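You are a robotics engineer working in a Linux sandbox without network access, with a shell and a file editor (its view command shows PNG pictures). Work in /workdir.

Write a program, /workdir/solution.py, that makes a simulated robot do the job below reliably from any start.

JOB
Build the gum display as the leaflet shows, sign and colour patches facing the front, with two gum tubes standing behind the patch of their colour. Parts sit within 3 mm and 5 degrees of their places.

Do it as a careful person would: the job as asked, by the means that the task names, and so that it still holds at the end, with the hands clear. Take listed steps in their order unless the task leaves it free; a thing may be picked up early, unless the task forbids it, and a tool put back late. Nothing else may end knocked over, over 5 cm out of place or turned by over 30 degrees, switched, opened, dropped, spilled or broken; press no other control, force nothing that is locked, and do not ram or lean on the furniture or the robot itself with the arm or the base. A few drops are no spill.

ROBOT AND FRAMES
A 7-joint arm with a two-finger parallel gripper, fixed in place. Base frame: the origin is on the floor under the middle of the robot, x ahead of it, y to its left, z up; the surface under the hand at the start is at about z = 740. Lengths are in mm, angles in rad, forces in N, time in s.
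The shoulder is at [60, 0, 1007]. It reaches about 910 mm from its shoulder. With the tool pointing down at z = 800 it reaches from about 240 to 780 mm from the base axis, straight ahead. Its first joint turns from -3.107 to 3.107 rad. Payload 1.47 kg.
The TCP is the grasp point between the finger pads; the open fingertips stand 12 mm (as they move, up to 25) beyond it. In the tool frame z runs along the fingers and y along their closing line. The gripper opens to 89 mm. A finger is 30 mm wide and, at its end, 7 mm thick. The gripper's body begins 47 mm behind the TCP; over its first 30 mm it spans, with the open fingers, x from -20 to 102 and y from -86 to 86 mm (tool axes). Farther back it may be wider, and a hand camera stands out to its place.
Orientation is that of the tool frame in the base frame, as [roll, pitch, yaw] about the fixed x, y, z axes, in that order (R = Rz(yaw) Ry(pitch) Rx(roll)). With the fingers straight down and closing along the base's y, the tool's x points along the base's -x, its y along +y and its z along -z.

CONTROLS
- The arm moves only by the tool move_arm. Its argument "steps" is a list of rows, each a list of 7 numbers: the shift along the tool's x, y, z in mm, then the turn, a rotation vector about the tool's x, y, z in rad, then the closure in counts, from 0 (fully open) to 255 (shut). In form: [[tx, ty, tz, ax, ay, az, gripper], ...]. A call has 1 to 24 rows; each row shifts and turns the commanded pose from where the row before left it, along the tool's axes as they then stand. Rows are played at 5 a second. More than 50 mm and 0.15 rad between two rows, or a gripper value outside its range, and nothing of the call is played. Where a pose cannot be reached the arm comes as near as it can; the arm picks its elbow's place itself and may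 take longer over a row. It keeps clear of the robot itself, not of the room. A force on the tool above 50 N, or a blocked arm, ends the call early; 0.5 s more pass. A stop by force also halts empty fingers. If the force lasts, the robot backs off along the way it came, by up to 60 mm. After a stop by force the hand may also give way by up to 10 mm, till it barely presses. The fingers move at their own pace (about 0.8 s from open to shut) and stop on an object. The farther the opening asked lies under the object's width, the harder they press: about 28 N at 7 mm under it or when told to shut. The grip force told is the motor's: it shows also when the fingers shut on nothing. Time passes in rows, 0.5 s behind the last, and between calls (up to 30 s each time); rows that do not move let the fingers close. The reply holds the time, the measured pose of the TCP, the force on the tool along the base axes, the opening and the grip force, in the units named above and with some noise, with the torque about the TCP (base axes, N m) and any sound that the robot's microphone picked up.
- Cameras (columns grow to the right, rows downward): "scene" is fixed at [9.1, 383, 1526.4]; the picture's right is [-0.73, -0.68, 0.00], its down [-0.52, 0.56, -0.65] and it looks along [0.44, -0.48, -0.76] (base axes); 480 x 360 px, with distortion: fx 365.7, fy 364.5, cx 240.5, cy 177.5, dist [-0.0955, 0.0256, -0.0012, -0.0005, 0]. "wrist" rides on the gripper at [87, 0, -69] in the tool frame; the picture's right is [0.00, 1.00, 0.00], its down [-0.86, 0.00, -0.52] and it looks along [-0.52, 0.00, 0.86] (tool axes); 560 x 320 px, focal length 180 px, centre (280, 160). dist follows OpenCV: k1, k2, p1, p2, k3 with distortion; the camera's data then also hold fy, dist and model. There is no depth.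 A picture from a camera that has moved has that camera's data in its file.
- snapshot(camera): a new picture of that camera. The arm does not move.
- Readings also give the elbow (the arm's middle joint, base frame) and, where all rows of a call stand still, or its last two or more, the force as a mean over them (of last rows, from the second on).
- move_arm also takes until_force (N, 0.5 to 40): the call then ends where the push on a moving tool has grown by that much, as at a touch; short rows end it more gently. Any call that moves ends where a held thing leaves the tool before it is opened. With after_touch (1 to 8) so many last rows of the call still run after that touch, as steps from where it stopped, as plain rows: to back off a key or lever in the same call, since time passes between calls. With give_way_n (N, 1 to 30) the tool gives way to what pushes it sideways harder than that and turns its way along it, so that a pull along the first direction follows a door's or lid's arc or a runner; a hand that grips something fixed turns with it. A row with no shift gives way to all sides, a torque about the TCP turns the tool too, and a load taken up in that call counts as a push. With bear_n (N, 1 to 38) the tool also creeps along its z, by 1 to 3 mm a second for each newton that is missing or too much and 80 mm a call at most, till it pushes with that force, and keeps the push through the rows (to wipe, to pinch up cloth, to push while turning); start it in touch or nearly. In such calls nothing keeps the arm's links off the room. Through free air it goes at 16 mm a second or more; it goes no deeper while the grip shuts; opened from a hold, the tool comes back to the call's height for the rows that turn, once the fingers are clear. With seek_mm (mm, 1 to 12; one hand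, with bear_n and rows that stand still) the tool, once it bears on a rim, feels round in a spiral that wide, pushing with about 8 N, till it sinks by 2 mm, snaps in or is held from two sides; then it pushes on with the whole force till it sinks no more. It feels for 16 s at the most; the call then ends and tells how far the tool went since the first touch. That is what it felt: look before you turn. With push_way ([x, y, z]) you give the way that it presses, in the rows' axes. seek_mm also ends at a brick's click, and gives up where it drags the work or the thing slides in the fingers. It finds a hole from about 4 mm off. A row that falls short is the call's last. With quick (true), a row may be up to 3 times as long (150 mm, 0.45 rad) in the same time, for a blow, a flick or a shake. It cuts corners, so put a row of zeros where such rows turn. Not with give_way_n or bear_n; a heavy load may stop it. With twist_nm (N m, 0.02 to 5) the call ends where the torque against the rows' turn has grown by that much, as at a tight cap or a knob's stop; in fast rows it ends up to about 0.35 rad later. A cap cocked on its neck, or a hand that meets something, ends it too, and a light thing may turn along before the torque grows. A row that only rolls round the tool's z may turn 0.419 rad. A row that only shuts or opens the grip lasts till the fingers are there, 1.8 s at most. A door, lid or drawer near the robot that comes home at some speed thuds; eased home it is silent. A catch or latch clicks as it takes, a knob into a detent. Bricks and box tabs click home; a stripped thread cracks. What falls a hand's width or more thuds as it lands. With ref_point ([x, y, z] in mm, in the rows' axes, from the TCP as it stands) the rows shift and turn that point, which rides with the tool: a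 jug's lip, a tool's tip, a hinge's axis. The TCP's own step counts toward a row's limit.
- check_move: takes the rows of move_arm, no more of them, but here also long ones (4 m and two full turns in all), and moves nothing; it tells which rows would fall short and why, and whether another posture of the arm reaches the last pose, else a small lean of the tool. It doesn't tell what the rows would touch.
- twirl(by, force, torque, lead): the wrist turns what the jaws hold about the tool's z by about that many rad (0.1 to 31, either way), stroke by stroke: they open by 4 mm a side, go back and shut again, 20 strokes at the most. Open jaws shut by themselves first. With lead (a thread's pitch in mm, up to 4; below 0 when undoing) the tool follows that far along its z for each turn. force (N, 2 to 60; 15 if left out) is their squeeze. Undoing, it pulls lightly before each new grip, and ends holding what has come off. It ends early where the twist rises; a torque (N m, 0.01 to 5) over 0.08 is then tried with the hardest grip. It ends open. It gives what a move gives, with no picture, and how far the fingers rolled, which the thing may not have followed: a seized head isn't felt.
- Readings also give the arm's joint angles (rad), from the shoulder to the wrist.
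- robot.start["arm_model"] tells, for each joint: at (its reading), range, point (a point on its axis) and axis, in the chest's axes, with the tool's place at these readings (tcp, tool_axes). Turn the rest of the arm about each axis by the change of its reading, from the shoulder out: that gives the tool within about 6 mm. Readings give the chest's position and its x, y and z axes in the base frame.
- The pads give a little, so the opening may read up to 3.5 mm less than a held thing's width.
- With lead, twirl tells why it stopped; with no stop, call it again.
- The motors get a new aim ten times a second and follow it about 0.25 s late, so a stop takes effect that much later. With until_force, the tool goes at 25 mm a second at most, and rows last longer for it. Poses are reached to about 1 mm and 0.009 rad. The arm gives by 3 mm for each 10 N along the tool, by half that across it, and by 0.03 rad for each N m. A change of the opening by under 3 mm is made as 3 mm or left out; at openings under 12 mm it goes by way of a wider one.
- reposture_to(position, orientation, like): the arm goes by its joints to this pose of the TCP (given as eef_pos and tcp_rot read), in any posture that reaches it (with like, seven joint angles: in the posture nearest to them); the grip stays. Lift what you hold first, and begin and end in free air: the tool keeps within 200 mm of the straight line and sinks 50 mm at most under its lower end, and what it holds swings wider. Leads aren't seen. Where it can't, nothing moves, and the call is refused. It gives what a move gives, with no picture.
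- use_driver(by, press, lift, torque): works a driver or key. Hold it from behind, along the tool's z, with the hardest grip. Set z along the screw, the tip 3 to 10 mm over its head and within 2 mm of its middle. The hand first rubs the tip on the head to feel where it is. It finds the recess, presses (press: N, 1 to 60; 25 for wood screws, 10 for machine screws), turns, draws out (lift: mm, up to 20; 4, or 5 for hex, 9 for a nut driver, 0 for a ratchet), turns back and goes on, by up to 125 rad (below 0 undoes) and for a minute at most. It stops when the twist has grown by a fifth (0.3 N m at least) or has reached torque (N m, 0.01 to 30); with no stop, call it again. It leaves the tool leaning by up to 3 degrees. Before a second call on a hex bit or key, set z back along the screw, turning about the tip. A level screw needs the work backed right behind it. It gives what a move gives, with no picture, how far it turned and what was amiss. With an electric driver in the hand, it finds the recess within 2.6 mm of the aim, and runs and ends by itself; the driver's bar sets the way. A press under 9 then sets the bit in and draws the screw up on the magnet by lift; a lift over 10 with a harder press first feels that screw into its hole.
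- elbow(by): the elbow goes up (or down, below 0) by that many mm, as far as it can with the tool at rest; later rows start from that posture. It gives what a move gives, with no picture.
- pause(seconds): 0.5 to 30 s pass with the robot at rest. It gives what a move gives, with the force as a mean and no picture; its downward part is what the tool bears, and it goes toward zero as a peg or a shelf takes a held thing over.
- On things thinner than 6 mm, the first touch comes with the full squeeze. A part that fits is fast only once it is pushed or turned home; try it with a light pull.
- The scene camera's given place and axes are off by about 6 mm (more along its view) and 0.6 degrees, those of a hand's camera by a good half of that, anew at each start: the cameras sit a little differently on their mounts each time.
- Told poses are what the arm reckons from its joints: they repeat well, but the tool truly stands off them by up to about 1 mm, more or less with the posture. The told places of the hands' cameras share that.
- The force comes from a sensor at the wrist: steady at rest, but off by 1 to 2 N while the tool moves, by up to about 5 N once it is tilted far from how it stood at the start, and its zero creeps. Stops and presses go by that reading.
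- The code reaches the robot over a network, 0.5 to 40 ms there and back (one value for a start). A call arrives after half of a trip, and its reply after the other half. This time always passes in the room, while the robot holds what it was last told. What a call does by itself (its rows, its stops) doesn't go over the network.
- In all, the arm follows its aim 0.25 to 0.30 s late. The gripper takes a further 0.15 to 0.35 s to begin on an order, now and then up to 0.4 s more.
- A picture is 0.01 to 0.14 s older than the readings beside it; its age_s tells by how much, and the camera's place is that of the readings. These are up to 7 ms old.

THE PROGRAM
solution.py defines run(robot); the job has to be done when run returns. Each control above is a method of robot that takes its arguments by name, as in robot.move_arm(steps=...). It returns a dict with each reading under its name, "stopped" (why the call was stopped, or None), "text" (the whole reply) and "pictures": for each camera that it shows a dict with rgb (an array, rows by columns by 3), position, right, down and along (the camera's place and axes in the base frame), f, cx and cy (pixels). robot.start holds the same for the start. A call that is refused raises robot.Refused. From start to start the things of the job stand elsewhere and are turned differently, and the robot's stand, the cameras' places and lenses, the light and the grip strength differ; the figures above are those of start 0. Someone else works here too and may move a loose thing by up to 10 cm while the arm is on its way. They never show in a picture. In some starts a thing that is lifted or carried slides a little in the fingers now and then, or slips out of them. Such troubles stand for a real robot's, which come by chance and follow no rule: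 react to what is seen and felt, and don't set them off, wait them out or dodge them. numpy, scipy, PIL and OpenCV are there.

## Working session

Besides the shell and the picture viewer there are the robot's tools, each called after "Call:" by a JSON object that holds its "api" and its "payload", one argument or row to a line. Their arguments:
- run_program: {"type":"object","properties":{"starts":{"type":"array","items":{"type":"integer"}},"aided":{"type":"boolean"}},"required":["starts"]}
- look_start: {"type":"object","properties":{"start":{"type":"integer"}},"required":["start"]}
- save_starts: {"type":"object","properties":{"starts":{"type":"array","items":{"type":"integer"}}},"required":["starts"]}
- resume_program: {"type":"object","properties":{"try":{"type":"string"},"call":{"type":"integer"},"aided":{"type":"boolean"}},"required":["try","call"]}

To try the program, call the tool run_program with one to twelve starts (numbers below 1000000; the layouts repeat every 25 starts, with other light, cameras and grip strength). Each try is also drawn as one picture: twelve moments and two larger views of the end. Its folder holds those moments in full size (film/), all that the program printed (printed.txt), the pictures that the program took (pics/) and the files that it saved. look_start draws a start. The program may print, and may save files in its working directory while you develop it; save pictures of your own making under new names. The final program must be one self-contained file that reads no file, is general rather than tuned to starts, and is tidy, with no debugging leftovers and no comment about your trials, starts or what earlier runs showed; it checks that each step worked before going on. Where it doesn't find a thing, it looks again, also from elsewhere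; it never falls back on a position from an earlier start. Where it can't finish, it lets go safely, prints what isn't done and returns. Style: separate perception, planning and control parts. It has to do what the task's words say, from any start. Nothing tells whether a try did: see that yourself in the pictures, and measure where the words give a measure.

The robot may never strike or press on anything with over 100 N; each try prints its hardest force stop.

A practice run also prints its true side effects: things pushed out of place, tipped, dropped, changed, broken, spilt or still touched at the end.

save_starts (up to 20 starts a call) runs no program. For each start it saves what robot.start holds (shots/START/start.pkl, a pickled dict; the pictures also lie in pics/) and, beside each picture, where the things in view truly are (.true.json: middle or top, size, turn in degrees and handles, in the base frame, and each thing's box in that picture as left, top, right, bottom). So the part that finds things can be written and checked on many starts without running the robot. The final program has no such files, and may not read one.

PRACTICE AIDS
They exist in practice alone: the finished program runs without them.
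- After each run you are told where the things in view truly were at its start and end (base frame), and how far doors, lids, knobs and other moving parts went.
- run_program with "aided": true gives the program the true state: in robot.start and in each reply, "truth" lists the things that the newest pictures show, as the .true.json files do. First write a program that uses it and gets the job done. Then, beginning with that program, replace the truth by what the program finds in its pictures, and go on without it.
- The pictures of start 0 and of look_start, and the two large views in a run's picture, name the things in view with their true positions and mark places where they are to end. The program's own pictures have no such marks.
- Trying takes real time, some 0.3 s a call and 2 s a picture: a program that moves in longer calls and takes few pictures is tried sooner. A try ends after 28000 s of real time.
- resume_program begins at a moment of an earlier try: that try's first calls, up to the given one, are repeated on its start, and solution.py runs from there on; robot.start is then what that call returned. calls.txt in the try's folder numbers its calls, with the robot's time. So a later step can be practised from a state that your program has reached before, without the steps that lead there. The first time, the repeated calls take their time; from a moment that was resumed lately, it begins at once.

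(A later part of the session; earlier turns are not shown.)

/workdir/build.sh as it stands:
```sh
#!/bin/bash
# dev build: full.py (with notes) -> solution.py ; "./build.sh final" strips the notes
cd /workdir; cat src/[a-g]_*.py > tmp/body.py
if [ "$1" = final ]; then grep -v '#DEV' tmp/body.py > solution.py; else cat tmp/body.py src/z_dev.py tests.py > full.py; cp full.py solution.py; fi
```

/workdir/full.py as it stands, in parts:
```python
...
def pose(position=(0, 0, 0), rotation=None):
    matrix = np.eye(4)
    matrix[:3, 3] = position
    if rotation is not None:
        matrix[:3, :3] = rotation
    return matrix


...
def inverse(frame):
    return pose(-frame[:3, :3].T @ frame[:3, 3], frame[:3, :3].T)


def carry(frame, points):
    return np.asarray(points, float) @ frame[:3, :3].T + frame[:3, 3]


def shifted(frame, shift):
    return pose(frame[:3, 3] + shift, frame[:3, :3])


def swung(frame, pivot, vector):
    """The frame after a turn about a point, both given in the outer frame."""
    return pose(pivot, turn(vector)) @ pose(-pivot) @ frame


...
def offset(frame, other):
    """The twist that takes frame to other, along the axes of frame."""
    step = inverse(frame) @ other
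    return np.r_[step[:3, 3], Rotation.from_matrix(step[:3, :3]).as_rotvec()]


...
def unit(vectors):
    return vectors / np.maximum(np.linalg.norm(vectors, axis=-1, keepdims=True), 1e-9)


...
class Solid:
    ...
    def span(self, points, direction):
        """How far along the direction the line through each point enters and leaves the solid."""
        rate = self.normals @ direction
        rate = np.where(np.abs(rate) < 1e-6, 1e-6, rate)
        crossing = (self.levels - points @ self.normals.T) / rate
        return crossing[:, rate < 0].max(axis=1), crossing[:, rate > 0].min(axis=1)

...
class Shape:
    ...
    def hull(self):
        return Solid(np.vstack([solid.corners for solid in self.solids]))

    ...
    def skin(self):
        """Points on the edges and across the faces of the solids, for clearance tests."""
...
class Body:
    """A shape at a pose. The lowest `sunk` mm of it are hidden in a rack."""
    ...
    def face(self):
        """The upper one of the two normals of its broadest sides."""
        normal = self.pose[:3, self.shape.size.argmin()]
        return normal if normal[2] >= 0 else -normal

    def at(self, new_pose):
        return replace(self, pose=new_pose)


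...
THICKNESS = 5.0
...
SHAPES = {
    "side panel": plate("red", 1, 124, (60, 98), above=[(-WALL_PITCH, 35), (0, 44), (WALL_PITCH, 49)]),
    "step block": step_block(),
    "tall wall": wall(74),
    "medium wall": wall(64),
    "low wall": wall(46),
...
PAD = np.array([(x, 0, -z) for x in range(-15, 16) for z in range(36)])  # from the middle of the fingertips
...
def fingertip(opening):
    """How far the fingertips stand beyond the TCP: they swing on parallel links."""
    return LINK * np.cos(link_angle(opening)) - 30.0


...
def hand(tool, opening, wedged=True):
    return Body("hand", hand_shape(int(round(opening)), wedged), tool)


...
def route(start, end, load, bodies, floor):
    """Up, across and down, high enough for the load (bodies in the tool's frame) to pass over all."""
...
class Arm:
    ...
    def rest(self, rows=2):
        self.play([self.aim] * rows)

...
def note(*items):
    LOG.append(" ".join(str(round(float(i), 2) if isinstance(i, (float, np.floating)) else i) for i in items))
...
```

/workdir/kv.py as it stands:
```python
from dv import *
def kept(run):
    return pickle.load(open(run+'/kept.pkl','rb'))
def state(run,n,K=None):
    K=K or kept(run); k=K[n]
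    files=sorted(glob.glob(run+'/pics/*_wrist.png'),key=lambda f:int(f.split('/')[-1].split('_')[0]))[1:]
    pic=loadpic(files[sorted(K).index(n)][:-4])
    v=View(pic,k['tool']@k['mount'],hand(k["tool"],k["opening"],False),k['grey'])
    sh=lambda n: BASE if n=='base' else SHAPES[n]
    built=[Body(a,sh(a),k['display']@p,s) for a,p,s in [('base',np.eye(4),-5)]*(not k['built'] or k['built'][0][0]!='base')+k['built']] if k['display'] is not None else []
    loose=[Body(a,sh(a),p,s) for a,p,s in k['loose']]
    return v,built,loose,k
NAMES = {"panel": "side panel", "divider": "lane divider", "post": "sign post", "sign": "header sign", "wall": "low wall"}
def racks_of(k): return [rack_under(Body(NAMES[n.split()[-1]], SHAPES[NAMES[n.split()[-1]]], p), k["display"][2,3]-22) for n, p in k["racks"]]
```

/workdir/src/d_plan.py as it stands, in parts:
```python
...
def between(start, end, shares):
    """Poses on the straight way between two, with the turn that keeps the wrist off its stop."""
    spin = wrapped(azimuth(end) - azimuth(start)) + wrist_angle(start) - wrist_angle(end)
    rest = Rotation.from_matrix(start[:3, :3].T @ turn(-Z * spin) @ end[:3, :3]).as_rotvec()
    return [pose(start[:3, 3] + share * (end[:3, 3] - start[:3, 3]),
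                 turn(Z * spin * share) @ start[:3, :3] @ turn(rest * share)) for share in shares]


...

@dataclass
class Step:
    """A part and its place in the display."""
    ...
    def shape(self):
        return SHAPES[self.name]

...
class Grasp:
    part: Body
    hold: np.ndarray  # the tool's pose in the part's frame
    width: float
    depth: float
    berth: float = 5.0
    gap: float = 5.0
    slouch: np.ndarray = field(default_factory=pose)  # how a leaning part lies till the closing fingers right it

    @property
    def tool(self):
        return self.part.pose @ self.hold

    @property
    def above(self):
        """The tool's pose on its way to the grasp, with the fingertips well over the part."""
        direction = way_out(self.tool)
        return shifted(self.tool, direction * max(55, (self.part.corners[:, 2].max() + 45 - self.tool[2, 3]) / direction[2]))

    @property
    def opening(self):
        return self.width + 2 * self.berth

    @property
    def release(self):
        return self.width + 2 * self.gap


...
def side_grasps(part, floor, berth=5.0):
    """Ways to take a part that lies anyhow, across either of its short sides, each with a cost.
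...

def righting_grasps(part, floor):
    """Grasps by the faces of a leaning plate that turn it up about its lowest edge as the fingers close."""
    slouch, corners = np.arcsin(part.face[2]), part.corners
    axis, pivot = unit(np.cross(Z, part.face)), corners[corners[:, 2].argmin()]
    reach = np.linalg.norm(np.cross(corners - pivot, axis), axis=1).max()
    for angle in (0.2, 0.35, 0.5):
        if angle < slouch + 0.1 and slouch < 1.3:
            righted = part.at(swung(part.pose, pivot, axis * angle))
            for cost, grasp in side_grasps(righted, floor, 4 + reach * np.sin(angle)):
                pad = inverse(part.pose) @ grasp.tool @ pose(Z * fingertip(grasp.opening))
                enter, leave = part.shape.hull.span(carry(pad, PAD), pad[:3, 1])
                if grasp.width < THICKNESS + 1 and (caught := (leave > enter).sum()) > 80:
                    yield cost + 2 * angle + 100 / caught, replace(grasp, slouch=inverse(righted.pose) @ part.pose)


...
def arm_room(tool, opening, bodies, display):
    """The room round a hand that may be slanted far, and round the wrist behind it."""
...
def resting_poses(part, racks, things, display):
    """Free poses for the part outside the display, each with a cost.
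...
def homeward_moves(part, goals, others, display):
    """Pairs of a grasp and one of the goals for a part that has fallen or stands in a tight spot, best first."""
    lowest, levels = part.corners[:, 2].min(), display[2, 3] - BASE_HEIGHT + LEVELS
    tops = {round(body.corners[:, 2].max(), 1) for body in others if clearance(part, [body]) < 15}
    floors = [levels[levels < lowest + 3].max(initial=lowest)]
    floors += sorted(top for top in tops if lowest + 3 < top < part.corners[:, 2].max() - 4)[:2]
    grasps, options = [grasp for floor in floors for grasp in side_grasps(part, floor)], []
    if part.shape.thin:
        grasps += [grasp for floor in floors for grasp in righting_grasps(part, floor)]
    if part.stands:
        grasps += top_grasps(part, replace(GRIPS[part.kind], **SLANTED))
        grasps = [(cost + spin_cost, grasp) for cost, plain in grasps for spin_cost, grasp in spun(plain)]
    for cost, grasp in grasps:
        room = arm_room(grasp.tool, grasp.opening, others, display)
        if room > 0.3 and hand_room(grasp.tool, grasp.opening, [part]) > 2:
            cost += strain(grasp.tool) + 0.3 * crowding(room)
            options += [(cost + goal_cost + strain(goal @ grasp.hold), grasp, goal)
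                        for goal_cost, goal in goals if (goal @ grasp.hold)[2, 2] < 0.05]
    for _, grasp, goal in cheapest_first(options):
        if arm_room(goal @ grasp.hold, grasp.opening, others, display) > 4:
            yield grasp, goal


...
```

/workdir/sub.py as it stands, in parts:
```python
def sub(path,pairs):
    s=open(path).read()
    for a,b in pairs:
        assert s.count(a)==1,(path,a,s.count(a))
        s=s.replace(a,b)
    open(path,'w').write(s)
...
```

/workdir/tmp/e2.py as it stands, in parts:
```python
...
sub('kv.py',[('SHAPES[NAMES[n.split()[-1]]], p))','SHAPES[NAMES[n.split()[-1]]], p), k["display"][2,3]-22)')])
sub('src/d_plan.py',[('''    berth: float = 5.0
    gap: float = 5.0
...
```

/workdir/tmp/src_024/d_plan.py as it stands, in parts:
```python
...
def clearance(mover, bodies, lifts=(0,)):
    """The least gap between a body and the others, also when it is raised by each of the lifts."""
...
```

View /workdir/runs/042_start214/film.png

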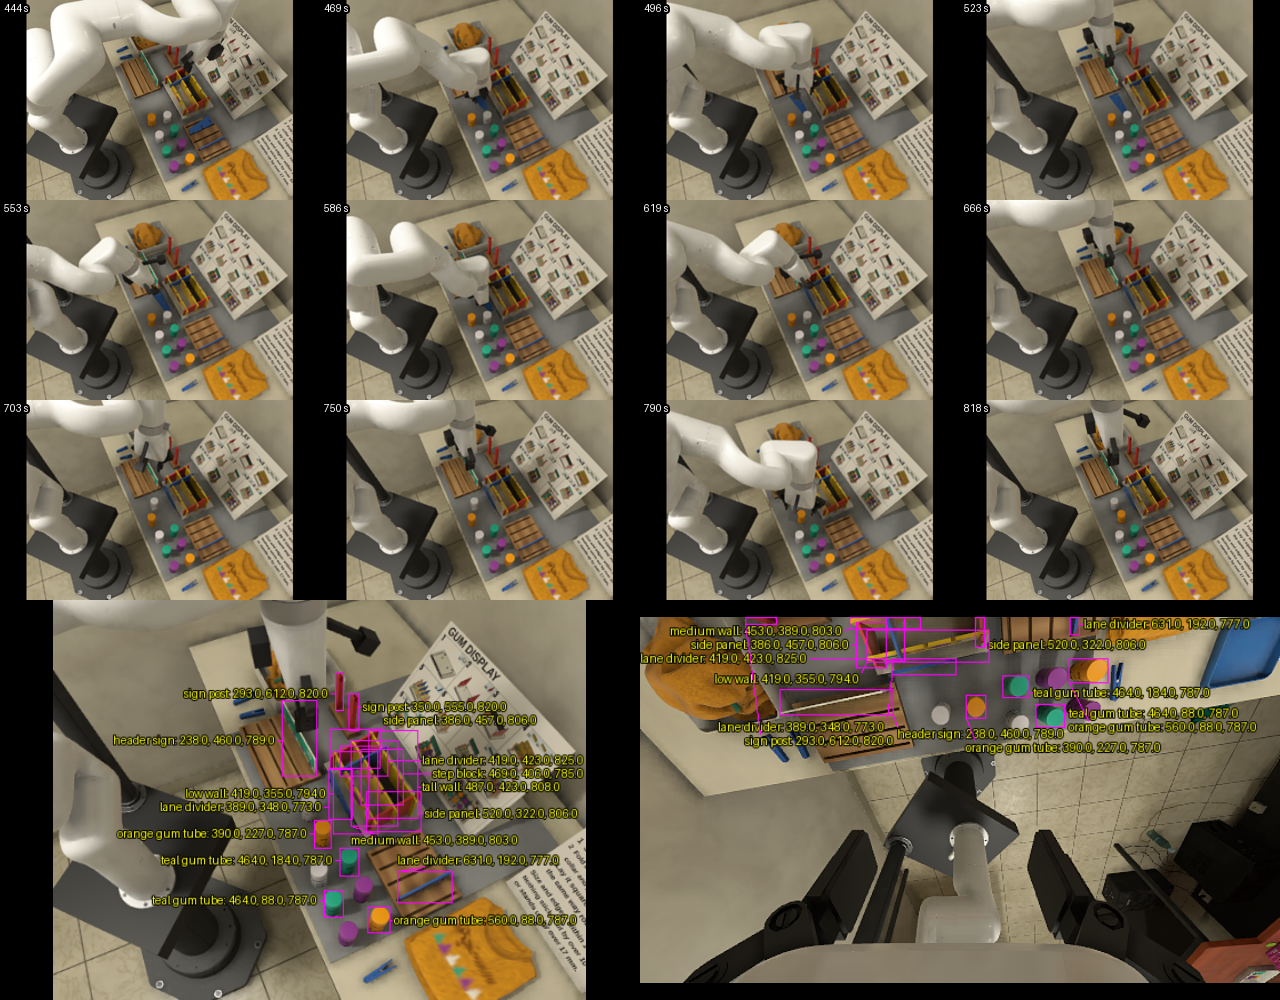

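```bash
cd /workdir && cat src/c_find.py
```

```text
# ======================================================================================
# Perception: finding things
# ======================================================================================

class Chart:
    """Views laid flat onto level slices of a square region, to spot the tops of upright things."""

    def __init__(self, views, centre, radius, cell=2.0):
        self.views, self.cell, self.ballots = views, cell, {}
        ticks = np.arange(-radius, radius + cell, cell)
        self.ground = np.stack(np.meshgrid(ticks, ticks, indexing="ij"), axis=-1) + centre[:2]

    def slice(self, colour, height):
        """Per cell: the likeness to the colour, and the direction of edges beside that colour.

        The direction is a complex number with twice the angle of the edge's normal."""
        points = np.dstack([self.ground, np.full(self.ground.shape[:2], height)])
        seen, like, edges = 0, 0, 0
        for view in self.views:
            places, inside = view.project(points)
            steepness = unit(view.eye - points)[..., 2]
            weight = inside * pixels(view.open_pixels, places) * ramp(steepness, 0.4, 0.7)
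            tones = pixels(view.tones, places)
            slope = cv2.Sobel(tones, -1, 0, 1, scale=1 / 8) + 1j * cv2.Sobel(tones, -1, 1, 0, scale=1 / 8)
            near = pixels(view.likeness(colour), places)
            edge = (slope ** 2).sum(axis=2) / ((np.abs(slope) ** 2).sum(axis=2) + 7 ** 2)
            seen, like = seen + weight, like + weight * near
            edges = edges + weight * edge * cv2.dilate(near, np.ones((5, 5), np.uint8))
        seen = np.maximum(seen, min(1.5, 0.7 * len(self.views)))
        return like / seen, np.complex64(gaussian_filter(edges / seen, 0.6))

    def votes(self, shape, floor):
        """The places of the shape's top, its yaws, and how well each pair fits the edges."""
        points, normals, probe = shape.crown
        levels, layer = np.unique(np.round((points[:, 2] - probe[2]) / 6) * 6 + probe[2], return_inverse=True)
        likes, edges = zip(*(self.slice(shape.colour, floor + level) for level in levels))
        cells = np.argwhere(likes[np.abs(levels - probe[2]).argmin()] > 0.25)
        border = int(np.linalg.norm(points - probe, axis=1).max() / self.cell) + 2
        edges = np.pad(np.array(edges), ((0, 0), (border, border), (border, border)))
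        yaws = np.arange(0, shape.period, min(2 / border, 0.1)) if shape.period else np.zeros(1)
        origins = np.ravel_multi_index((0, *(cells + border).T), edges.shape)[:, None]
        scores = []
        for yaw in yaws:
            steps = np.rint((points - probe) @ turn(Z * yaw).T / self.cell).astype(int)
            strides = (layer * edges.shape[1] + steps[:, 0]) * edges.shape[2] + steps[:, 1]
            directions = np.complex64(np.exp(-2j * (normals + yaw)) / len(points))
            scores.append((edges.ravel()[origins + strides] @ directions).real)
        return extruded(self.ground[tuple(cells.T)], 2, floor + probe[2]), yaws, np.array(scores)

    def candidates(self, shape, floor, count, taken=()):
        """The likeliest poses of a shape that stands at the floor's height, away from known bodies."""
        if (shape, floor) not in self.ballots:
            self.ballots[shape, floor] = self.votes(shape, floor)
        places, yaws, scores = self.ballots[shape, floor]
        scores, poses = scores.copy(), []
        for body in taken:
            scores[:, body.shape.box.distance(carry(inverse(body.pose), places)) < 8] = 0
        while len(poses) < count and scores.max(initial=0) > 0.06:
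            row, column = np.unravel_index(scores.argmax(), scores.shape)
            poses.append(upright(places[column], yaws[row]) @ pose(-shape.crown[2]))
            alike = np.abs(wrapped(yaws - yaws[row])) < 1.6
            scores[np.ix_(alike, np.linalg.norm(places - places[column], axis=1) < 14)] = 0
        return poses

    def find(self, name, mat, known):
        """The best fit of an upright part of that name that isn't known yet, or None."""
        shape, (lift, sunk) = SHAPES[name], footing(name)
        best, body = 0.42, None
        for guess in self.candidates(shape, mat + lift, 3, known):
            views = sorted(self.views, key=lambda view: np.linalg.norm(view.eye - guess[:3, 3]))[:6]
            trial = Body(name, shape, guess, sunk)
            result = locate(views, trial, known, 4)
            note("   ", name, result.pose[:3, 3], np.degrees(heading(result.pose)), result.support, result.count)  #DEV
            trial = trial.at(result.pose)
            if result.support > best and result.count > 25 and not any(overlap(trial, other) for other in known):
                best, body = result.support, trial
        return body


def overlap(body, other):
    """Whether two bodies claim the same room."""
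    inner = carry(body.pose, 0.2 * body.shape.middle + 0.8 * body.shape.skin[::5])
    return (other.shape.hull.distance(carry(inverse(other.pose), inner)) < 3).mean() > 0.1


def locate(views, body, scenery, slack, rise=0.2):
    """Fits an upright body whose place is known to within the slack, and its height to within the rise."""
    span = np.abs(body.shape.bounds[1][:2]).max()
    steps = np.linspace(-slack, slack, 2 * int(slack / 1.2) + 1)
    ranges = {0: steps, 1: steps}
    if body.shape.period:
        ranges[5] = np.linspace(-1, 1, 11) * min(slack / span, 0.15)
    scale = max(view.focal[0] / np.linalg.norm(view.eye - body.position) for view in views)
    start = search(views, [body], scenery, body.pose, ranges, np.ceil(2 * slack * scale) + 2)
    spread = (slack, slack, rise, 0.002, 0.002, slack / span if body.shape.period else 1e-4)
    return fit(views, [body], scenery, body.pose, spread, start)


class Haze:
    """The room round a point, with how well the views agree on colours that no known thing explains."""

    CELL, RADIUS, HEIGHT = 3.0, 210.0, 180.0

    def __init__(self, views, colours, known, floor_point):
        self.corner = floor_point - (self.RADIUS, self.RADIUS, 3 * self.CELL)
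        counts = np.int32(np.array([2 * self.RADIUS, 2 * self.RADIUS, self.HEIGHT]) / self.CELL)
        points = np.moveaxis(np.indices(counts), 0, -1) * self.CELL + self.corner
        parts, sums = [body for body in known if body.shape is not BASE], 0
        for view in views:
            like = ramp(np.max([view.likeness(colour) for colour in colours], axis=0), 0, 0.4 if "black" in colours else 1)
            alike, cover = view.covered([body for body in parts if body.shape.colour in colours], 2), view.covered(parts, 1)
            if BASE.colour in colours:
                alike = np.maximum(alike, view.covered([body for body in known if body.shape is BASE], 2) - cover)
            say = view.open_pixels * (1 - alike) * np.maximum(1 - cover, like)
            places, inside = view.project(points)
            sums = sums + inside[..., None] * pixels(np.dstack([say * like, say]), places)
        self.density = np.pad(((sums[..., 0] / np.maximum(sums[..., 1], 2)) ** 3)[1:-1, 1:-1, 3:-1],
                              ((1, 1), (1, 1), (3, 1)))
        ground = np.full(counts[:2], floor_point[2])
        for body in known:
            top = body.corners[:, 2].max()
            local = carry(inverse(body.pose), extruded(points[:, :, 0, :2].reshape(-1, 2), 2, body.centre[2]))
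            under = body.shape.box.distance(local).reshape(ground.shape) < 25
            ground[under] = np.maximum(ground[under], top)
        self.headroom = points[..., 2] - ground[..., None]

    def scores(self, probes, places, rotations):
        """For each pose, how much denser the haze is at the probes' first half than at their second."""
        cells = (probes @ rotations.as_matrix().transpose(0, 2, 1) + places[:, None] - self.corner) / self.CELL
        values = map_coordinates(self.density, np.moveaxis(cells, -1, 0), order=1)
        afloat = map_coordinates(self.headroom, (places - self.corner).T / self.CELL, order=0, mode="nearest") > 42
        return values @ np.repeat([2, -2], len(probes) // 2) / len(probes) - afloat

    def candidates(self, shape, count, chains=300):
        """The likeliest poses of the shape, by many random climbs from where the haze is dense."""
        random, cells = np.random.default_rng(0), np.argwhere((self.density > 0.35) & (self.headroom < 42))
        if not len(cells):
            return []
        table = shape.samples
        rows = random.choice(len(table["point"]), 90)
        points, outward = table["point"][rows] - shape.middle, unit(table["face"] + table["other_face"])[rows]
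        probes = np.vstack([points - 3 * outward, points + 8 * outward])
        flips = Rotation.from_rotvec(np.pi * np.vstack([np.zeros((12, 3)), np.eye(3), np.eye(3)[shape.size.argmax()] / 2]))
        places = random.choice(cells, 40 * chains) * self.CELL + self.corner
        rotations = Rotation.from_quat(random.normal(size=(len(places), 4)))
        scores = self.scores(probes, places, rotations)
        best = np.argsort(-scores)[:chains]
        places, rotations, scores = places[best], rotations[best], scores[best]
        for stride in np.geomspace(9, 0.7, 260):
            steps = random.normal(0, stride, (chains, 6)) * (random.random((chains, 6)) < 0.5)
            moves = places + rotations.apply(steps[:, :3])
            turns = rotations * flips[random.integers(len(flips), size=chains)] * Rotation.from_rotvec(steps[:, 3:] / 30)
            trials = self.scores(probes, moves, turns)
            better = trials > scores
            places[better], scores[better] = moves[better], trials[better]
            rotations = Rotation.from_quat(np.where(better[:, None], turns.as_quat(), rotations.as_quat()))
        poses = []
        for index in np.argsort(-scores):
            guess = pose(places[index], rotations[index].as_matrix()) @ pose(-shape.middle)
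            if len(poses) < count and scores[index] > 0.1 and not any(same_pose(shape, guess, other) for other in poses):
                poses.append(guess)
                note("    guess", places[index], guess[:3, 2], scores[index])  #DEV
        return poses


def same_pose(shape, frame, other):
    """Whether the shape looks much the same at both poses."""
    alike = np.diag(frame[:3, :3].T @ other[:3, :3])
    near = np.linalg.norm(carry(frame, shape.middle) - carry(other, shape.middle)) < 12
    return near and alike[2] > 0.95 and (not shape.period or (abs(alike[0]) if shape.period < 4 else alike[0]) > 0.95)


def settle(views, body, known):
    """The fit of a body that may lie in any way near its given pose."""
    spread = (5, 5, 5, 0.12, 0.12, 0.12 if body.shape.period else 1e-4)
    return fit(views, [body], known, body.pose @ pose(body.shape.middle), spread, reaches=(5, 3, 2, 1.5, 1.2))


def supported(body, others, floor):
    """Whether the body rests on the floor or touches one of the others."""
    corners = body.corners
    gaps = [other.shape.hull.distance(carry(inverse(other.pose), corners)).min() for other in others]
    return min(gaps + [corners[:, 2].min() - floor, clearance(body, others)]) < 5


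def find_fallen(views, former, known, floor_point):
    """The part in whatever pose it has come to rest, or None; in doubt, the pose most like its former one."""
    shape, best, part, count = former.shape, 0.0, None, 0
    colours = [shape.colour] + ["teal"] * (former.kind == "sign")
    kin = [body for body in known if body.kind == former.kind]
    alike = [body for body in kin if body.shape.colour == shape.colour]
    guesses = [former.pose] + [rack.pose for rack in kin if not rack.shape.colour]
    guesses += Haze(views, colours, known, floor_point).candidates(shape, 10)
    chart = Chart(views, floor_point, Haze.RADIUS)
    for level in LEVELS[1:]:
        guesses += chart.candidates(shape, floor_point[2] + level - 2, 1, alike)
    for guess in guesses:
        if guess[2, 2] < -0.5 and former.kind in ("tube", "block", "sign"):  # their outlines hardly have an up and down
            guess = guess @ shape.turned(np.pi * X)
        result = settle(views, Body(former.name, shape, guess), known)
        trial = Body(former.name, shape, result.pose @ pose(-shape.middle))
        merit = result.support ** 3 * result.count * (1 + 0.04 * trial.pose[:3, 2] @ former.pose[:3, 2])
        note("    fallen", trial.centre, trial.pose[:3, 2], result.support, result.count, result.expected)  #DEV
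        if result.support > 0.62 and result.count > 40 and merit > best:
            if supported(trial, known, floor_point[2]) and not any(overlap(trial, other) for other in alike):
                best, part, count = merit, trial, result.count
    if part and not shape.period and part.pose[2, 2] < 0.8:
        part.pose = lying_tube(views, part, known)
    if part and (tilt := np.linalg.norm(levelling(part.pose))) < 0.3:
        flat, result = levelled(views, part, known, floor_point[2] + LEVELS)
        note("    tilt", np.degrees(tilt), count, result.count)  #DEV
        if tilt < 0.03 or result.count > 0.93 * count:
            return flat
    return part


def levelled(views, part, known, levels):
    """The part as resting on a face, on one of the levels if it is near one, and the fit of that."""
    frame = pose(part.centre)
    part = moved([part], frame, pose(part.centre, turn(levelling(part.pose))))[0]
    rise = min(levels - part.corners[:, 2].min(), key=abs)
    note("    rise", rise)  #DEV
    part = part.at(shifted(part.pose, Z * rise * (abs(rise) < 2.5)))
    result = fit(views, [part], known, frame, (2, 2, 0.1, 1e-5, 1e-5, 0.02))
    return moved([part], frame, result.pose)[0], result


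def lying_tube(views, tube, known):
    """The tube's pose with its y axis level, and its foot at the end that is printed dark."""
    axis = tube.pose[:3, 2]
    level = unit(np.cross(Z, axis))
    frame = pose(tube.position, np.c_[np.cross(level, axis), level, axis])
    arc = TUBE_RADIUS * np.array([(-np.cos(angle), np.sin(angle)) for angle in np.linspace(-0.9, 0.9, 13)])
    foot, cap = (carry(frame, prism(arc, 2, low, low + 3)) for low in (3, TUBE_HEIGHT - 6))
    contrast = 0.0
    for view in views:
        ends = [pixels(view.tones, view.project(end)[0]).mean(axis=1) for end in (foot, cap)]
        hidden = np.any([view.hides(body, end, 1.0) for body in known + [view.hand] for end in (foot, cap)], axis=0)
        contrast += (ends[1] - ends[0]) @ ~hidden
    note("    tube ends", contrast)  #DEV
    return frame if contrast > 0 else frame @ tube.shape.turned(np.pi * X)


def calibrate(sightings, mount, display):
    """The hand camera's pose on the tool and the display's pose that best explain the sightings.

    A sighting is a pose of the tool with the fit of the base in a picture taken from there."""
    arm_doubt = np.diag(np.repeat([0.3, 0.001], 3) ** 2)
    whiteners = [np.linalg.inv(np.linalg.cholesky(2 * seen.doubt + arm_doubt)) for _, seen in sightings]

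    def misses(unknowns):
        new_mount, new_display = nudged(mount, unknowns[:6]), nudged(display, unknowns[6:])
        rows = [unknowns[:6] / np.repeat([3.5, 0.007], 3), new_display[2, :2] / 0.001]
        for (tool, seen), whitener in zip(sightings, whiteners):
            rows.append(whitener @ offset(seen.pose, tool @ mount @ inverse(tool @ new_mount) @ new_display))
        return np.concatenate(rows)

    best = least_squares(misses, np.zeros(12), loss="soft_l1", f_scale=2, x_scale=np.tile(np.repeat([1, 0.005], 3), 2))
    note("calibration", best.x[:6] * [1, 1, 1, 1e3, 1e3, 1e3], "rms", np.sqrt(np.mean(misses(best.x) ** 2)))  #DEV
    return nudged(mount, best.x[:6]), nudged(display, best.x[6:])


def mat_colour(views, display):
    """The colour of the mat round the base, by which the other colours are judged."""
    ring = carry(display, [(x, y, -BASE_HEIGHT) for x in (BASE_FRONT - 20, BASE_BACK + 20) for y in range(-100, 101, 5)])
    return np.median(np.vstack([pixels(view.rgb, places)[inside]
                                for view in views for places, inside in [view.project(ring)]]), axis=0)


def face_colours(view, body, scenery, points, colours):
    """How much the given points of a body look like each of the colours, or None if they don't show."""
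    points = carry(body.pose, points)
    places, shown = view.project(points)
    for other in scenery + [body, view.hand]:
        shown &= ~view.hides(other, points, -0.2 if other is body else 1.0)
    if shown.mean() < 0.3:
        return None
    return np.array([pixels(view.likeness(colour), places[shown]).mean() for colour in colours])


def read_patches(view, wall, scenery):
    """The colours of the low wall's patches from left to right, if its front shows them all."""
    scores = []
    for lane in LANES:
        patch = [(-THICKNESS / 2, lane + y, PATCH_HEIGHT + z) for y in np.linspace(-13, 13, 9) for z in (-5, -2, 2, 5)]
        scores.append(face_colours(view, wall, scenery, patch, FLAVOURS))
    if any(score is None for score in scores):
        return None
    note("patches", np.array(scores))  #DEV
    rows, columns = linear_sum_assignment(np.array(scores), maximize=True)
    if np.sort(np.array(scores)[rows, columns])[1] < 0.15:
        return None
    return [FLAVOURS[column] for column in columns]


def read_print(view, sign, scenery):
    """Whether the sign's print is "upright" or "inverted" by where its zigzag border is; None on its back."""
    middle, top = (face_colours(view, sign, scenery, [(-1.5, y, z) for y in range(-95, 96, 3) for z in band], ["teal"])
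                   for band in ((22, 30, 42, 50), (62, 64, 66)))
    note("sign green", middle, top)  #DEV
    if middle is None or top is None or middle[0] < 0.2:
        return None
    return "upright" if top[0] > 0.6 * middle[0] else "inverted"


def slide_between(before, after, held):
    """How far a held body has slid down in the fingers from one view to the other, by the look of its top."""
    shape, across = held.shape, unit(held.pose[1, :3] * (1, 1, 0))
    if shape.period:
        across = across.round()
    along = np.cross(Z, across)
    ticks = np.arange(-1, 1, 0.005) * ((shape.hull.corners @ along).max() + 6)
    sides = np.linspace(-1, 1, 11) * min((shape.hull.corners @ across).max() + 1.5, 6)
    grid = ticks[:, None, None] * along + sides[:, None] * across
    grid[..., 2] = shape.top(grid.reshape(-1, 3)).reshape(grid.shape[:2])
    slides = np.r_[0, np.arange(-5, 30, 0.25)]
    places, shown = before.project(carry(before.hand.pose @ held.pose, grid) - slides[:, None, None, None] * Z)
    shown = (shown & shown[0]).all(axis=2)

    def features(view, spots):
        tones = pixels(view.tones, spots)[..., 3:8, :].mean(axis=-2)
        step = ticks[1] - ticks[0]
        slope = np.linalg.norm(gaussian_filter1d(tones, 0.6 / step, axis=1, order=1), axis=-1) / step
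        slope = slope / (slope + 8)
        return shown * (slope - gaussian_filter1d(slope, 4 / step, axis=1)), pixels(view.likeness(shape.colour), spots)

    (old, old_colour), (new, new_colour) = features(before, places[:1]), features(after, places)
    match = (old * new).sum(axis=1) / np.sqrt((old ** 2).sum(axis=1) * (new ** 2).sum(axis=1) + 1e-6)
    change = (shown * ((new_colour - old_colour) ** 2).mean(axis=2)).sum(axis=1) / (shown.sum(axis=1) + 1)
    matt = shape.colour in HUES and held.kind != "tube"  # glare can wash out the colour of a tube's lid
    merit = match - 5 * change * matt - 0.003 * np.abs(slides) - 0.2 * (np.abs(slides) > 1)
    note("   slide", slides[merit.argmax()], match[merit.argmax()], merit.max() - merit[0])  #DEV
    return max(slides[merit.argmax()], 0.0)
```

```bash
cd /workdir && export OMP_NUM_THREADS=1 OPENBLAS_NUM_THREADS=1 && python - <<'EOF'
from sub import *
between('src/d_plan.py','def righting_grasps(','@dataclass\nclass Tipping','''def skewed_grasps(part, floor, others):
    """Grasps by the faces of a plate that turn it about its lowest edge as the fingers close.

    They lift a leaning plate off what it leans on, or tilt a standing one away from a neighbour."""
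    slouch, corners, loose = np.arcsin(part.face[2]), part.corners, clearance(part, others) > -2
    axis, pivot = unit(np.cross(Z, part.face)), corners[corners[:, 2].argmin()]
    reach = np.linalg.norm(np.cross(corners - pivot, axis), axis=1).max()
    for angle in (0.2, -0.2, 0.35, -0.35, 0.5):
        turned = part.at(swung(part.pose, pivot, axis * angle))
        if slouch < 1.3 and (0 < angle < slouch + 0.1 or loose and clearance(turned, others) > -1.5):
            for cost, grasp in side_grasps(turned, floor, 4 + reach * np.sin(abs(angle))):
                pad = inverse(part.pose) @ grasp.tool @ pose(Z * fingertip(grasp.opening))
                enter, leave = part.shape.hull.span(carry(pad, PAD), pad[:3, 1])
                if grasp.width < THICKNESS + 1 and (caught := (leave > enter).sum()) > 80:
                    yield cost + 2 * abs(angle) + 100 / caught, replace(grasp, slouch=inverse(turned.pose) @ part.pose)


''')
sub('src/d_plan.py',[
("""        grasps += [grasp for floor in floors for grasp in righting_grasps(part, floor)]
    if part.stands:
""","""        grasps += [grasp for floor in floors for grasp in skewed_grasps(part, floor, others)]
    elif part.stands:
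"""),
("""# how a leaning part lies till the closing fingers right it""","""# how the part lies till the closing fingers turn it"""),
])
sub('src/c_find.py',[
("""    shape, best, part, count = former.shape, 0.0, None, 0
""","""    shape, best, part, free_fit = former.shape, 0.0, None, None
"""),
("""                best, part, count = merit, trial, result.count
""","""                best, part, free_fit = merit, trial, result
"""),
("""        note("    tilt", np.degrees(tilt), count, result.count)  #DEV
        if tilt < 0.03 or result.count > 0.93 * count:
""","""        note("    tilt", np.degrees(tilt), free_fit.count, result.count, free_fit.support, result.support)  #DEV
        if tilt < 0.03 or result.count > 0.93 * free_fit.count or result.support > free_fit.support:
"""),
])
EOF
./build.sh; cat > t_q.py <<'EOF'
from kv import *
import sys,collections
for r in sys.argv[1:]:
  r,*rest=r.split(':')
  K=kept(r)
  if rest:
    n=min(n for n in K if n>=int(rest[0])); v,built,loose,k=state(r,n,K); part=[b for b in loose if b.kind==rest[1]][-1]
  else:
    n=min(n for n in K if any(p[2,2]<.9 for _,p,_ in K[n]['loose'])); v,built,loose,k=state(r,n,K); part=[b for b in loose if not b.stands][0]
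  D=k['display']; racks=racks_of(k)
  print('##',r,n,part.name,offset(D,part.pose)*[1,1,1,57,57,57],'lowest',part.corners[:,2].min()-D[2,3]+22)
  things=built+[b for b in loose if b is not part]; others=things+racks
  t=time.time(); goals=list(resting_poses(part,racks,things,D)); print(collections.Counter(int(c//25) for c,g in goals),time.time()-t)
  print([tuple(map(int,carry(inverse(D),part.at(g).centre)[:2])) for c,g in goals if c==50])
  M=list(islice(homeward_moves(part,goals,others,D),100)); print(len(M),time.time()-t)
  for g,goal in M[:60:15]: print(g.hold[:3,3],round(g.width,1),round(g.opening),'skew',offset(pose(),g.slouch)[3:],g.tool[:3,2]@D[:3,:3],round(arm_room(g.tool,g.opening,others,D),1),'->',carry(inverse(D),part.at(goal).centre),(goal@g.hold)[:3,2]@D[:3,:3])
EOF
grep -n "found\|grasp \|SETB" runs/042_start214/log.txt | cut -c1-150; python t_q.py runs/042_start214:410:divider runs/040_start200
```

```text
3:grasp 298 [  0.   -21.98  19.5 ] width 39.0 from [-0. -0. -1.] to [ 0.  0. -1.] [-0.7  -0.71  0.  ] 
10:   at grasp [-0.47  0.31 -0.54 -1.81  0.43  0.06]
20:SETBACK things had to be moved before it could be taken the right way
56:found lane divider [-111.66   11.92  -16.82  -73.35  -73.62   66.03] [347.59 301.06 751.27]
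58:grasp 341 [  0.   -24.08  19.5 ] width 39.0 from [ 0.07  0.08 -0.99] to [ 0.  0. -1.] [-0.7  -0.71  0.  ] 
65:   at grasp [-0.51  0.3   0.09 -1.84 -2.18  0.78]
70:SETBACK the fingers did not close on it
106:found lane divider [-94.32  12.9  -19.49 -69.93 -68.27  68.27] [358.65 314.34 751.04]
119:SETBACK things had to be moved before it could be taken the right way
156:found lane divider [-73.85  14.55 -21.97  -0.    -0.    89.97] [389.19 346.67 772.56]
158:grasp 403 [ 0.    0.   70.36] width 34.6 from [-0.  0. -1.] to [ 0. -0. -1.] [0. 0. 1.] 
166:   at grasp [ 0.96  1.15 -0.19 -3.76  5.04  1.4 ]
177:SETBACK things had to be moved before it could be taken the right way
210:found white gum tube [-160.44    0.    -21.96    0.     -0.    -63.52] [338.58 274.93 786.57]
212:grasp 445 [ 0.    0.   70.36] width 34.6 from [ 0. -0. -1.] to [-0. -0. -1.] [0. 0. 1.] 
220:   at grasp [ 0.29  0.14 -0.15  0.82  1.12  5.19]
231:SETBACK things had to be moved before it could be taken the right way
264:found orange gum tube [-158.67  -69.94  -21.95    0.     -0.    -45.25] [389.49 226.95 786.58]
## runs/042_start214 416 lane divider [-73.85  14.55 -21.97  -0.    -0.    89.49] lowest 0.03358905318248162
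Counter({0: 42}) 0.35198116302490234
[]
100 8.335559844970703
[-0.    0.   51.03] 5.0 46 skew [ 0.35 -0.   -0.  ] [ 0.34 -0.   -0.94] 1.8 -> [-160.    0.    2.] [ 0. -0. -1.]
[-0.    0.   51.03] 5.0 46 skew [ 0.35 -0.   -0.  ] [ 0.34 -0.   -0.94] 1.8 -> [-125.    0.    2.] [-0. -0. -1.]
[-0.    0.   51.03] 5.0 46 skew [ 0.35 -0.   -0.  ] [ 0.34 -0.   -0.94] 1.8 -> [-125.    0.    2.] [ 0.  0. -1.]
[ 8.07  0.   54.13] 5.0 46 skew [ 0.35 -0.   -0.  ] [ 0.33 -0.26 -0.91] 1.2 -> [-195.    0.    2.] [-0.18 -0.18 -0.97]
## runs/040_start200 305 lane divider [  -9.64 -117.73  -19.81   53.33   -0.91   -0.2 ] lowest -0.5588502562455915
Counter({0: 28, 2: 9, 4: 9}) 1.0188333988189697
[(-176, 29), (-188, 13), (-164, 13), (-138, 29), (-150, 13), (-214, 30), (-203, 13), (-119, 0), (-135, 12)]
18 3.419475793838501
[40.    0.   60.92] 5.0 48 skew [ 0.35 -0.   -0.01] [ 0.02  0.55 -0.83] 0.8 -> [-160.    0.    2.] [ 0.  0. -1.]
[50.54  0.   63.32] 5.0 48 skew [ 0.35 -0.   -0.01] [-0.24  0.54 -0.81] 0.8 -> [-125.    0.    2.] [ 0.18 -0.18 -0.97]
```

```bash
cd /workdir && for f in runs/0{28,29,30,31,32,33,34,36,37,38,39,40}*/log.txt; do awk -v f=$f '/^=====/{n=$2" "$3" "$4} /^   slide/{ if ($2>1.4) print f, n, $2}' $f; done 2>/dev/null | awk '{print $2,$3,$4,$NF}' | sed 's/\[.* / /' | sort | uniq -c | sort -k5 -n | awk '{printf "%s; ", $0}' | sed 's/  */ /g'
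```

```text
 1 header sign 5.0; 1 header sign 5.25; 1 lane divider 1.5; 1 lane divider 13.5; 1 lane divider 13.75; 1 lane divider 15.25; 1 lane divider 15.75; 1 lane divider 16.25; 1 lane divider 18.25; 1 lane divider 18.75; 1 lane divider 22.5; 1 lane divider 27.5; 1 lane divider 28.5; 1 lane divider 29.75; 1 lane divider 8.75; 1 low wall 2.0; 1 low wall 2.25; 1 low wall 8.25; 1 low wall 8.5; 1 side panel 12.5; 1 side panel 5.0; 1 side panel 5.5; 1 side panel 7.5; 1 tall wall 16.75; 1 tall wall 17.0; 1 tall wall 6.5; 1 tall wall 8.0; 2 lane divider 10.75; 2 lane divider 24.0; 2 low wall 6.5; 2 medium wall 4.25; 2 side panel 12.75; 2 side panel 28.0; 2 side panel 3.5; 2 side panel 3.75; 2 side panel 4.0; 2 side panel 5.25; 2 side panel 7.25; 2 side panel 7.75; 2 side panel 8.0; 2 side panel 8.25; 2 sign post 14.0; 2 sign post 2.0; 2 step block 2.25; 2 tall wall 18.5; 2 tall wall 2.75; 3 side panel 2.5; 3 side panel 4.75; 4 side panel 2.75; 4 sign post 1.75; 6 side panel 3.25; 8 side panel 7.0; 2 teal gum tube 1.5; 1 purple gum tube 1.75; 1 teal gum tube 1.75; 2 white gum tube 1.75; 1 purple gum tube 2.0; 1 white gum tube 2.0; 2 white gum tube 2.25; 1 white gum tube 2.5; 2 teal gum tube 2.5; 2 orange gum tube 3.0; 1 orange gum tube 3.25; 1 orange gum tube 3.5; 1 white gum tube 3.5; 1 teal gum tube 4.0; 1 white gum tube 4.0; 1 white gum tube 4.25; 1 white gum tube 4.5; 1 purple gum tube 4.75; 2 teal gum tube 4.75; 1 purple gum tube 5.0; 1 white gum tube 5.5; 2 purple gum tube 5.75; 2 white gum tube 5.75; 1 purple gum tube 7.0; 1 purple gum tube 7.25; 1 white gum tube 7.5; 1 white gum tube 7.75; 1 white gum tube 8.25; 3 white gum tube 8.5; 1 white gum tube 9.0; 1 white gum tube 9.25; 1 orange gum tube 9.5; 1 orange gum tube 9.75; 2 white gum tube 10.0; 1 teal gum tube 10.75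; 1 white gum tube 10.75; 1 white gum tube 11.75; 1 teal gum tube 13.5; 2 orange gum tube 13.5; 1 purple gum tube 15.25; 1 purple gum tube 16.0; 1 purple gum tube 17.25; 2 orange gum tube 18.0; 1 orange gum tube 18.25; 1 orange gum tube 19.25; 2 orange gum tube 20.0; 2 white gum tube 26.75; 2 white gum tube 27.0; 2 white gum tube 27.25; 1 white gum tube 29.0; 1 white gum tube 29.25; 2 white gum tube 29.75; 
```

```bash
cd /workdir && export OMP_NUM_THREADS=1 OPENBLAS_NUM_THREADS=1 && cat > t_lr.py <<'EOF'
from kv import *
import sys
r=sys.argv[1]; K=kept(r); ns=[n for n in sorted(K) if K[n]['held'] and K[n]['held'][0].endswith(sys.argv[2])]
allns=sorted(K)
def needs(tools,load,bodies,floor,side,over):
    cloud=np.vstack([carry(b.pose,b.shape.skin[::5]) for b in load]); points=np.array([carry(t,cloud) for t in tools])
    ground=np.full(points.shape[:2],floor)
    for body in bodies:
        sides=ConvexHull(body.corners[:,:2]).equations
        near=(points[...,:2]@sides[:,:2].T+sides[:,2]).max(axis=-1)<side
        ground[near]=np.maximum(ground[near],body.corners[:,2].max())
    return (ground+over-points[...,2]).max(axis=1)
for n in ns:
    p=allns[allns.index(n)-1]
    if K[p]['held']: continue
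    v,built,loose,k=state(r,n,K); D=k['display']; mat=D[2,3]-22
    held=Body(k['held'][0],SHAPES[k['held'][0]],k['held'][1]); start=shifted(K[p]['tool'],26*Z); end=shifted(k['tool'],22*Z)
    tools=between(start,end,np.linspace(0,1,15)); t=time.time()
    foot=np.array([carry(tl@held.pose,np.zeros(3))[2]-mat for tl in tools])
    a=needs(tools,[held],built+loose,mat+22,18,28); b=needs(tools,[hand(pose(),k['opening'])],built+loose,mat+22,18,18)
    old=route(start,end,[hand(pose(),88.8),held],built+loose,747+85)
    print(held.name,carry(inverse(D),start[:3,3])[:2].round(),carry(inverse(D),end[:3,3])[:2].round(),'old',round((old[0]@held.pose)[2,3]-mat),'end',round(foot[-1]),round(time.time()-t,2))
    print('   part',(foot+a).round().astype(int)); print('   hand',(foot+b).round().astype(int))
EOF
python t_lr.py runs/040_start201 tube; python t_lr.py runs/040_start201 divider;
```

```text
teal gum tube [-146. -148.] [17. 64.] old 220 end 132 0.18
   part [ 50  50 104 104 134 134 128 128 128 128 128 128 128 128 134]
   hand [31 41 41 41 59 67 70 65 65 65 65 65 65 66 91]
orange gum tube [-215.  -81.] [17. 17.] old 220 end 132 0.02
   part [ 50 101 104 104 104 104  50 128 128 128 128 128 128 128 154]
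   hand [ 8 -5 36 40 40 40 40 55 61 64 65 65 65 65 96]
purple gum tube [-149. -225.] [ 17. -30.] old 220 end 132 0.02
   part [ 50  50  50  50  50  50  90 134 134 134 134 134 128 128 154]
   hand [ 36   0 -14 -14 -13  25  64  71  71  71  70  70  70  65  95]
white gum tube [-146.  -81.] [ 17. -78.] old 220 end 132 0.02
   part [ 50  50  50  50 134 134 134 134 134 134 134 134 134 151 154]
   hand [-13 -13 -13 -13 -13  66  70  70  70  70  70  70  70  85  95]
teal gum tube [-214. -214.] [-33.  71.] old 220 end 132 0.02
   part [ 50 104 104 104  50  50  50  50  50 128 128 128 128 128 154]
   hand [ 23  33  33  33  33  15 -21 -21 -21  52  55  56  57  61  63]
orange gum tube [-148. -281.] [-32.  19.] old 220 end 132 0.07
   part [ 50  50  50  50  50  50  50 128 134 134 134 128 128 128 154]
   hand [ 15   3 -22 -22 -22 -22 -22  56  58  62  62  56  56  68  72]
purple gum tube [-214. -281.] [-31. -29.] old 220 end 132 0.02
   part [ 50  50  50  50  50  50  50  50  50 134 134 134 134 128 154]
   hand [-23 -23 -23 -23 -23 -23 -23 -23 -23 -23  58  61  61  55  75]
white gum tube [-214. -146.] [-31. -77.] old 220 end 132 0.02
   part [ 50  50  50  50  50  50  50  50  50 134 134 134 134 134 154]
   hand [-23 -23 -23 -23 -23 -23 -23 -23 -23  49  57  61  61  61  75]
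lane divider [ -37. -151.] [-23.  47.] old 141 end 126 0.18
   part [ 50  50 124 134 134 134 124 124 124 124 124 124 124 124 124]
   hand [ 52  81 108 108 108 108 108  88  88  88  88  88  88  88  88]
lane divider [  10. -228.] [24.  1.] old 141 end 126 0.02
   part [ 50  50  50  50  50  50  50 134 134 134 124 124 124 124 124]
   hand [ 36  25  25  25  49  75  99 109 109 109 105  99  99  99  99]
lane divider [  12. -265.] [ 24. -47.] old 141 end 126 0.02
   part [ 50  50  50  50  50  50  50  50  50 124 134 134 134 124 124]
   hand [ 25  25  25  25  25  25  29  52  82 107 109 109 109 105  99]
```

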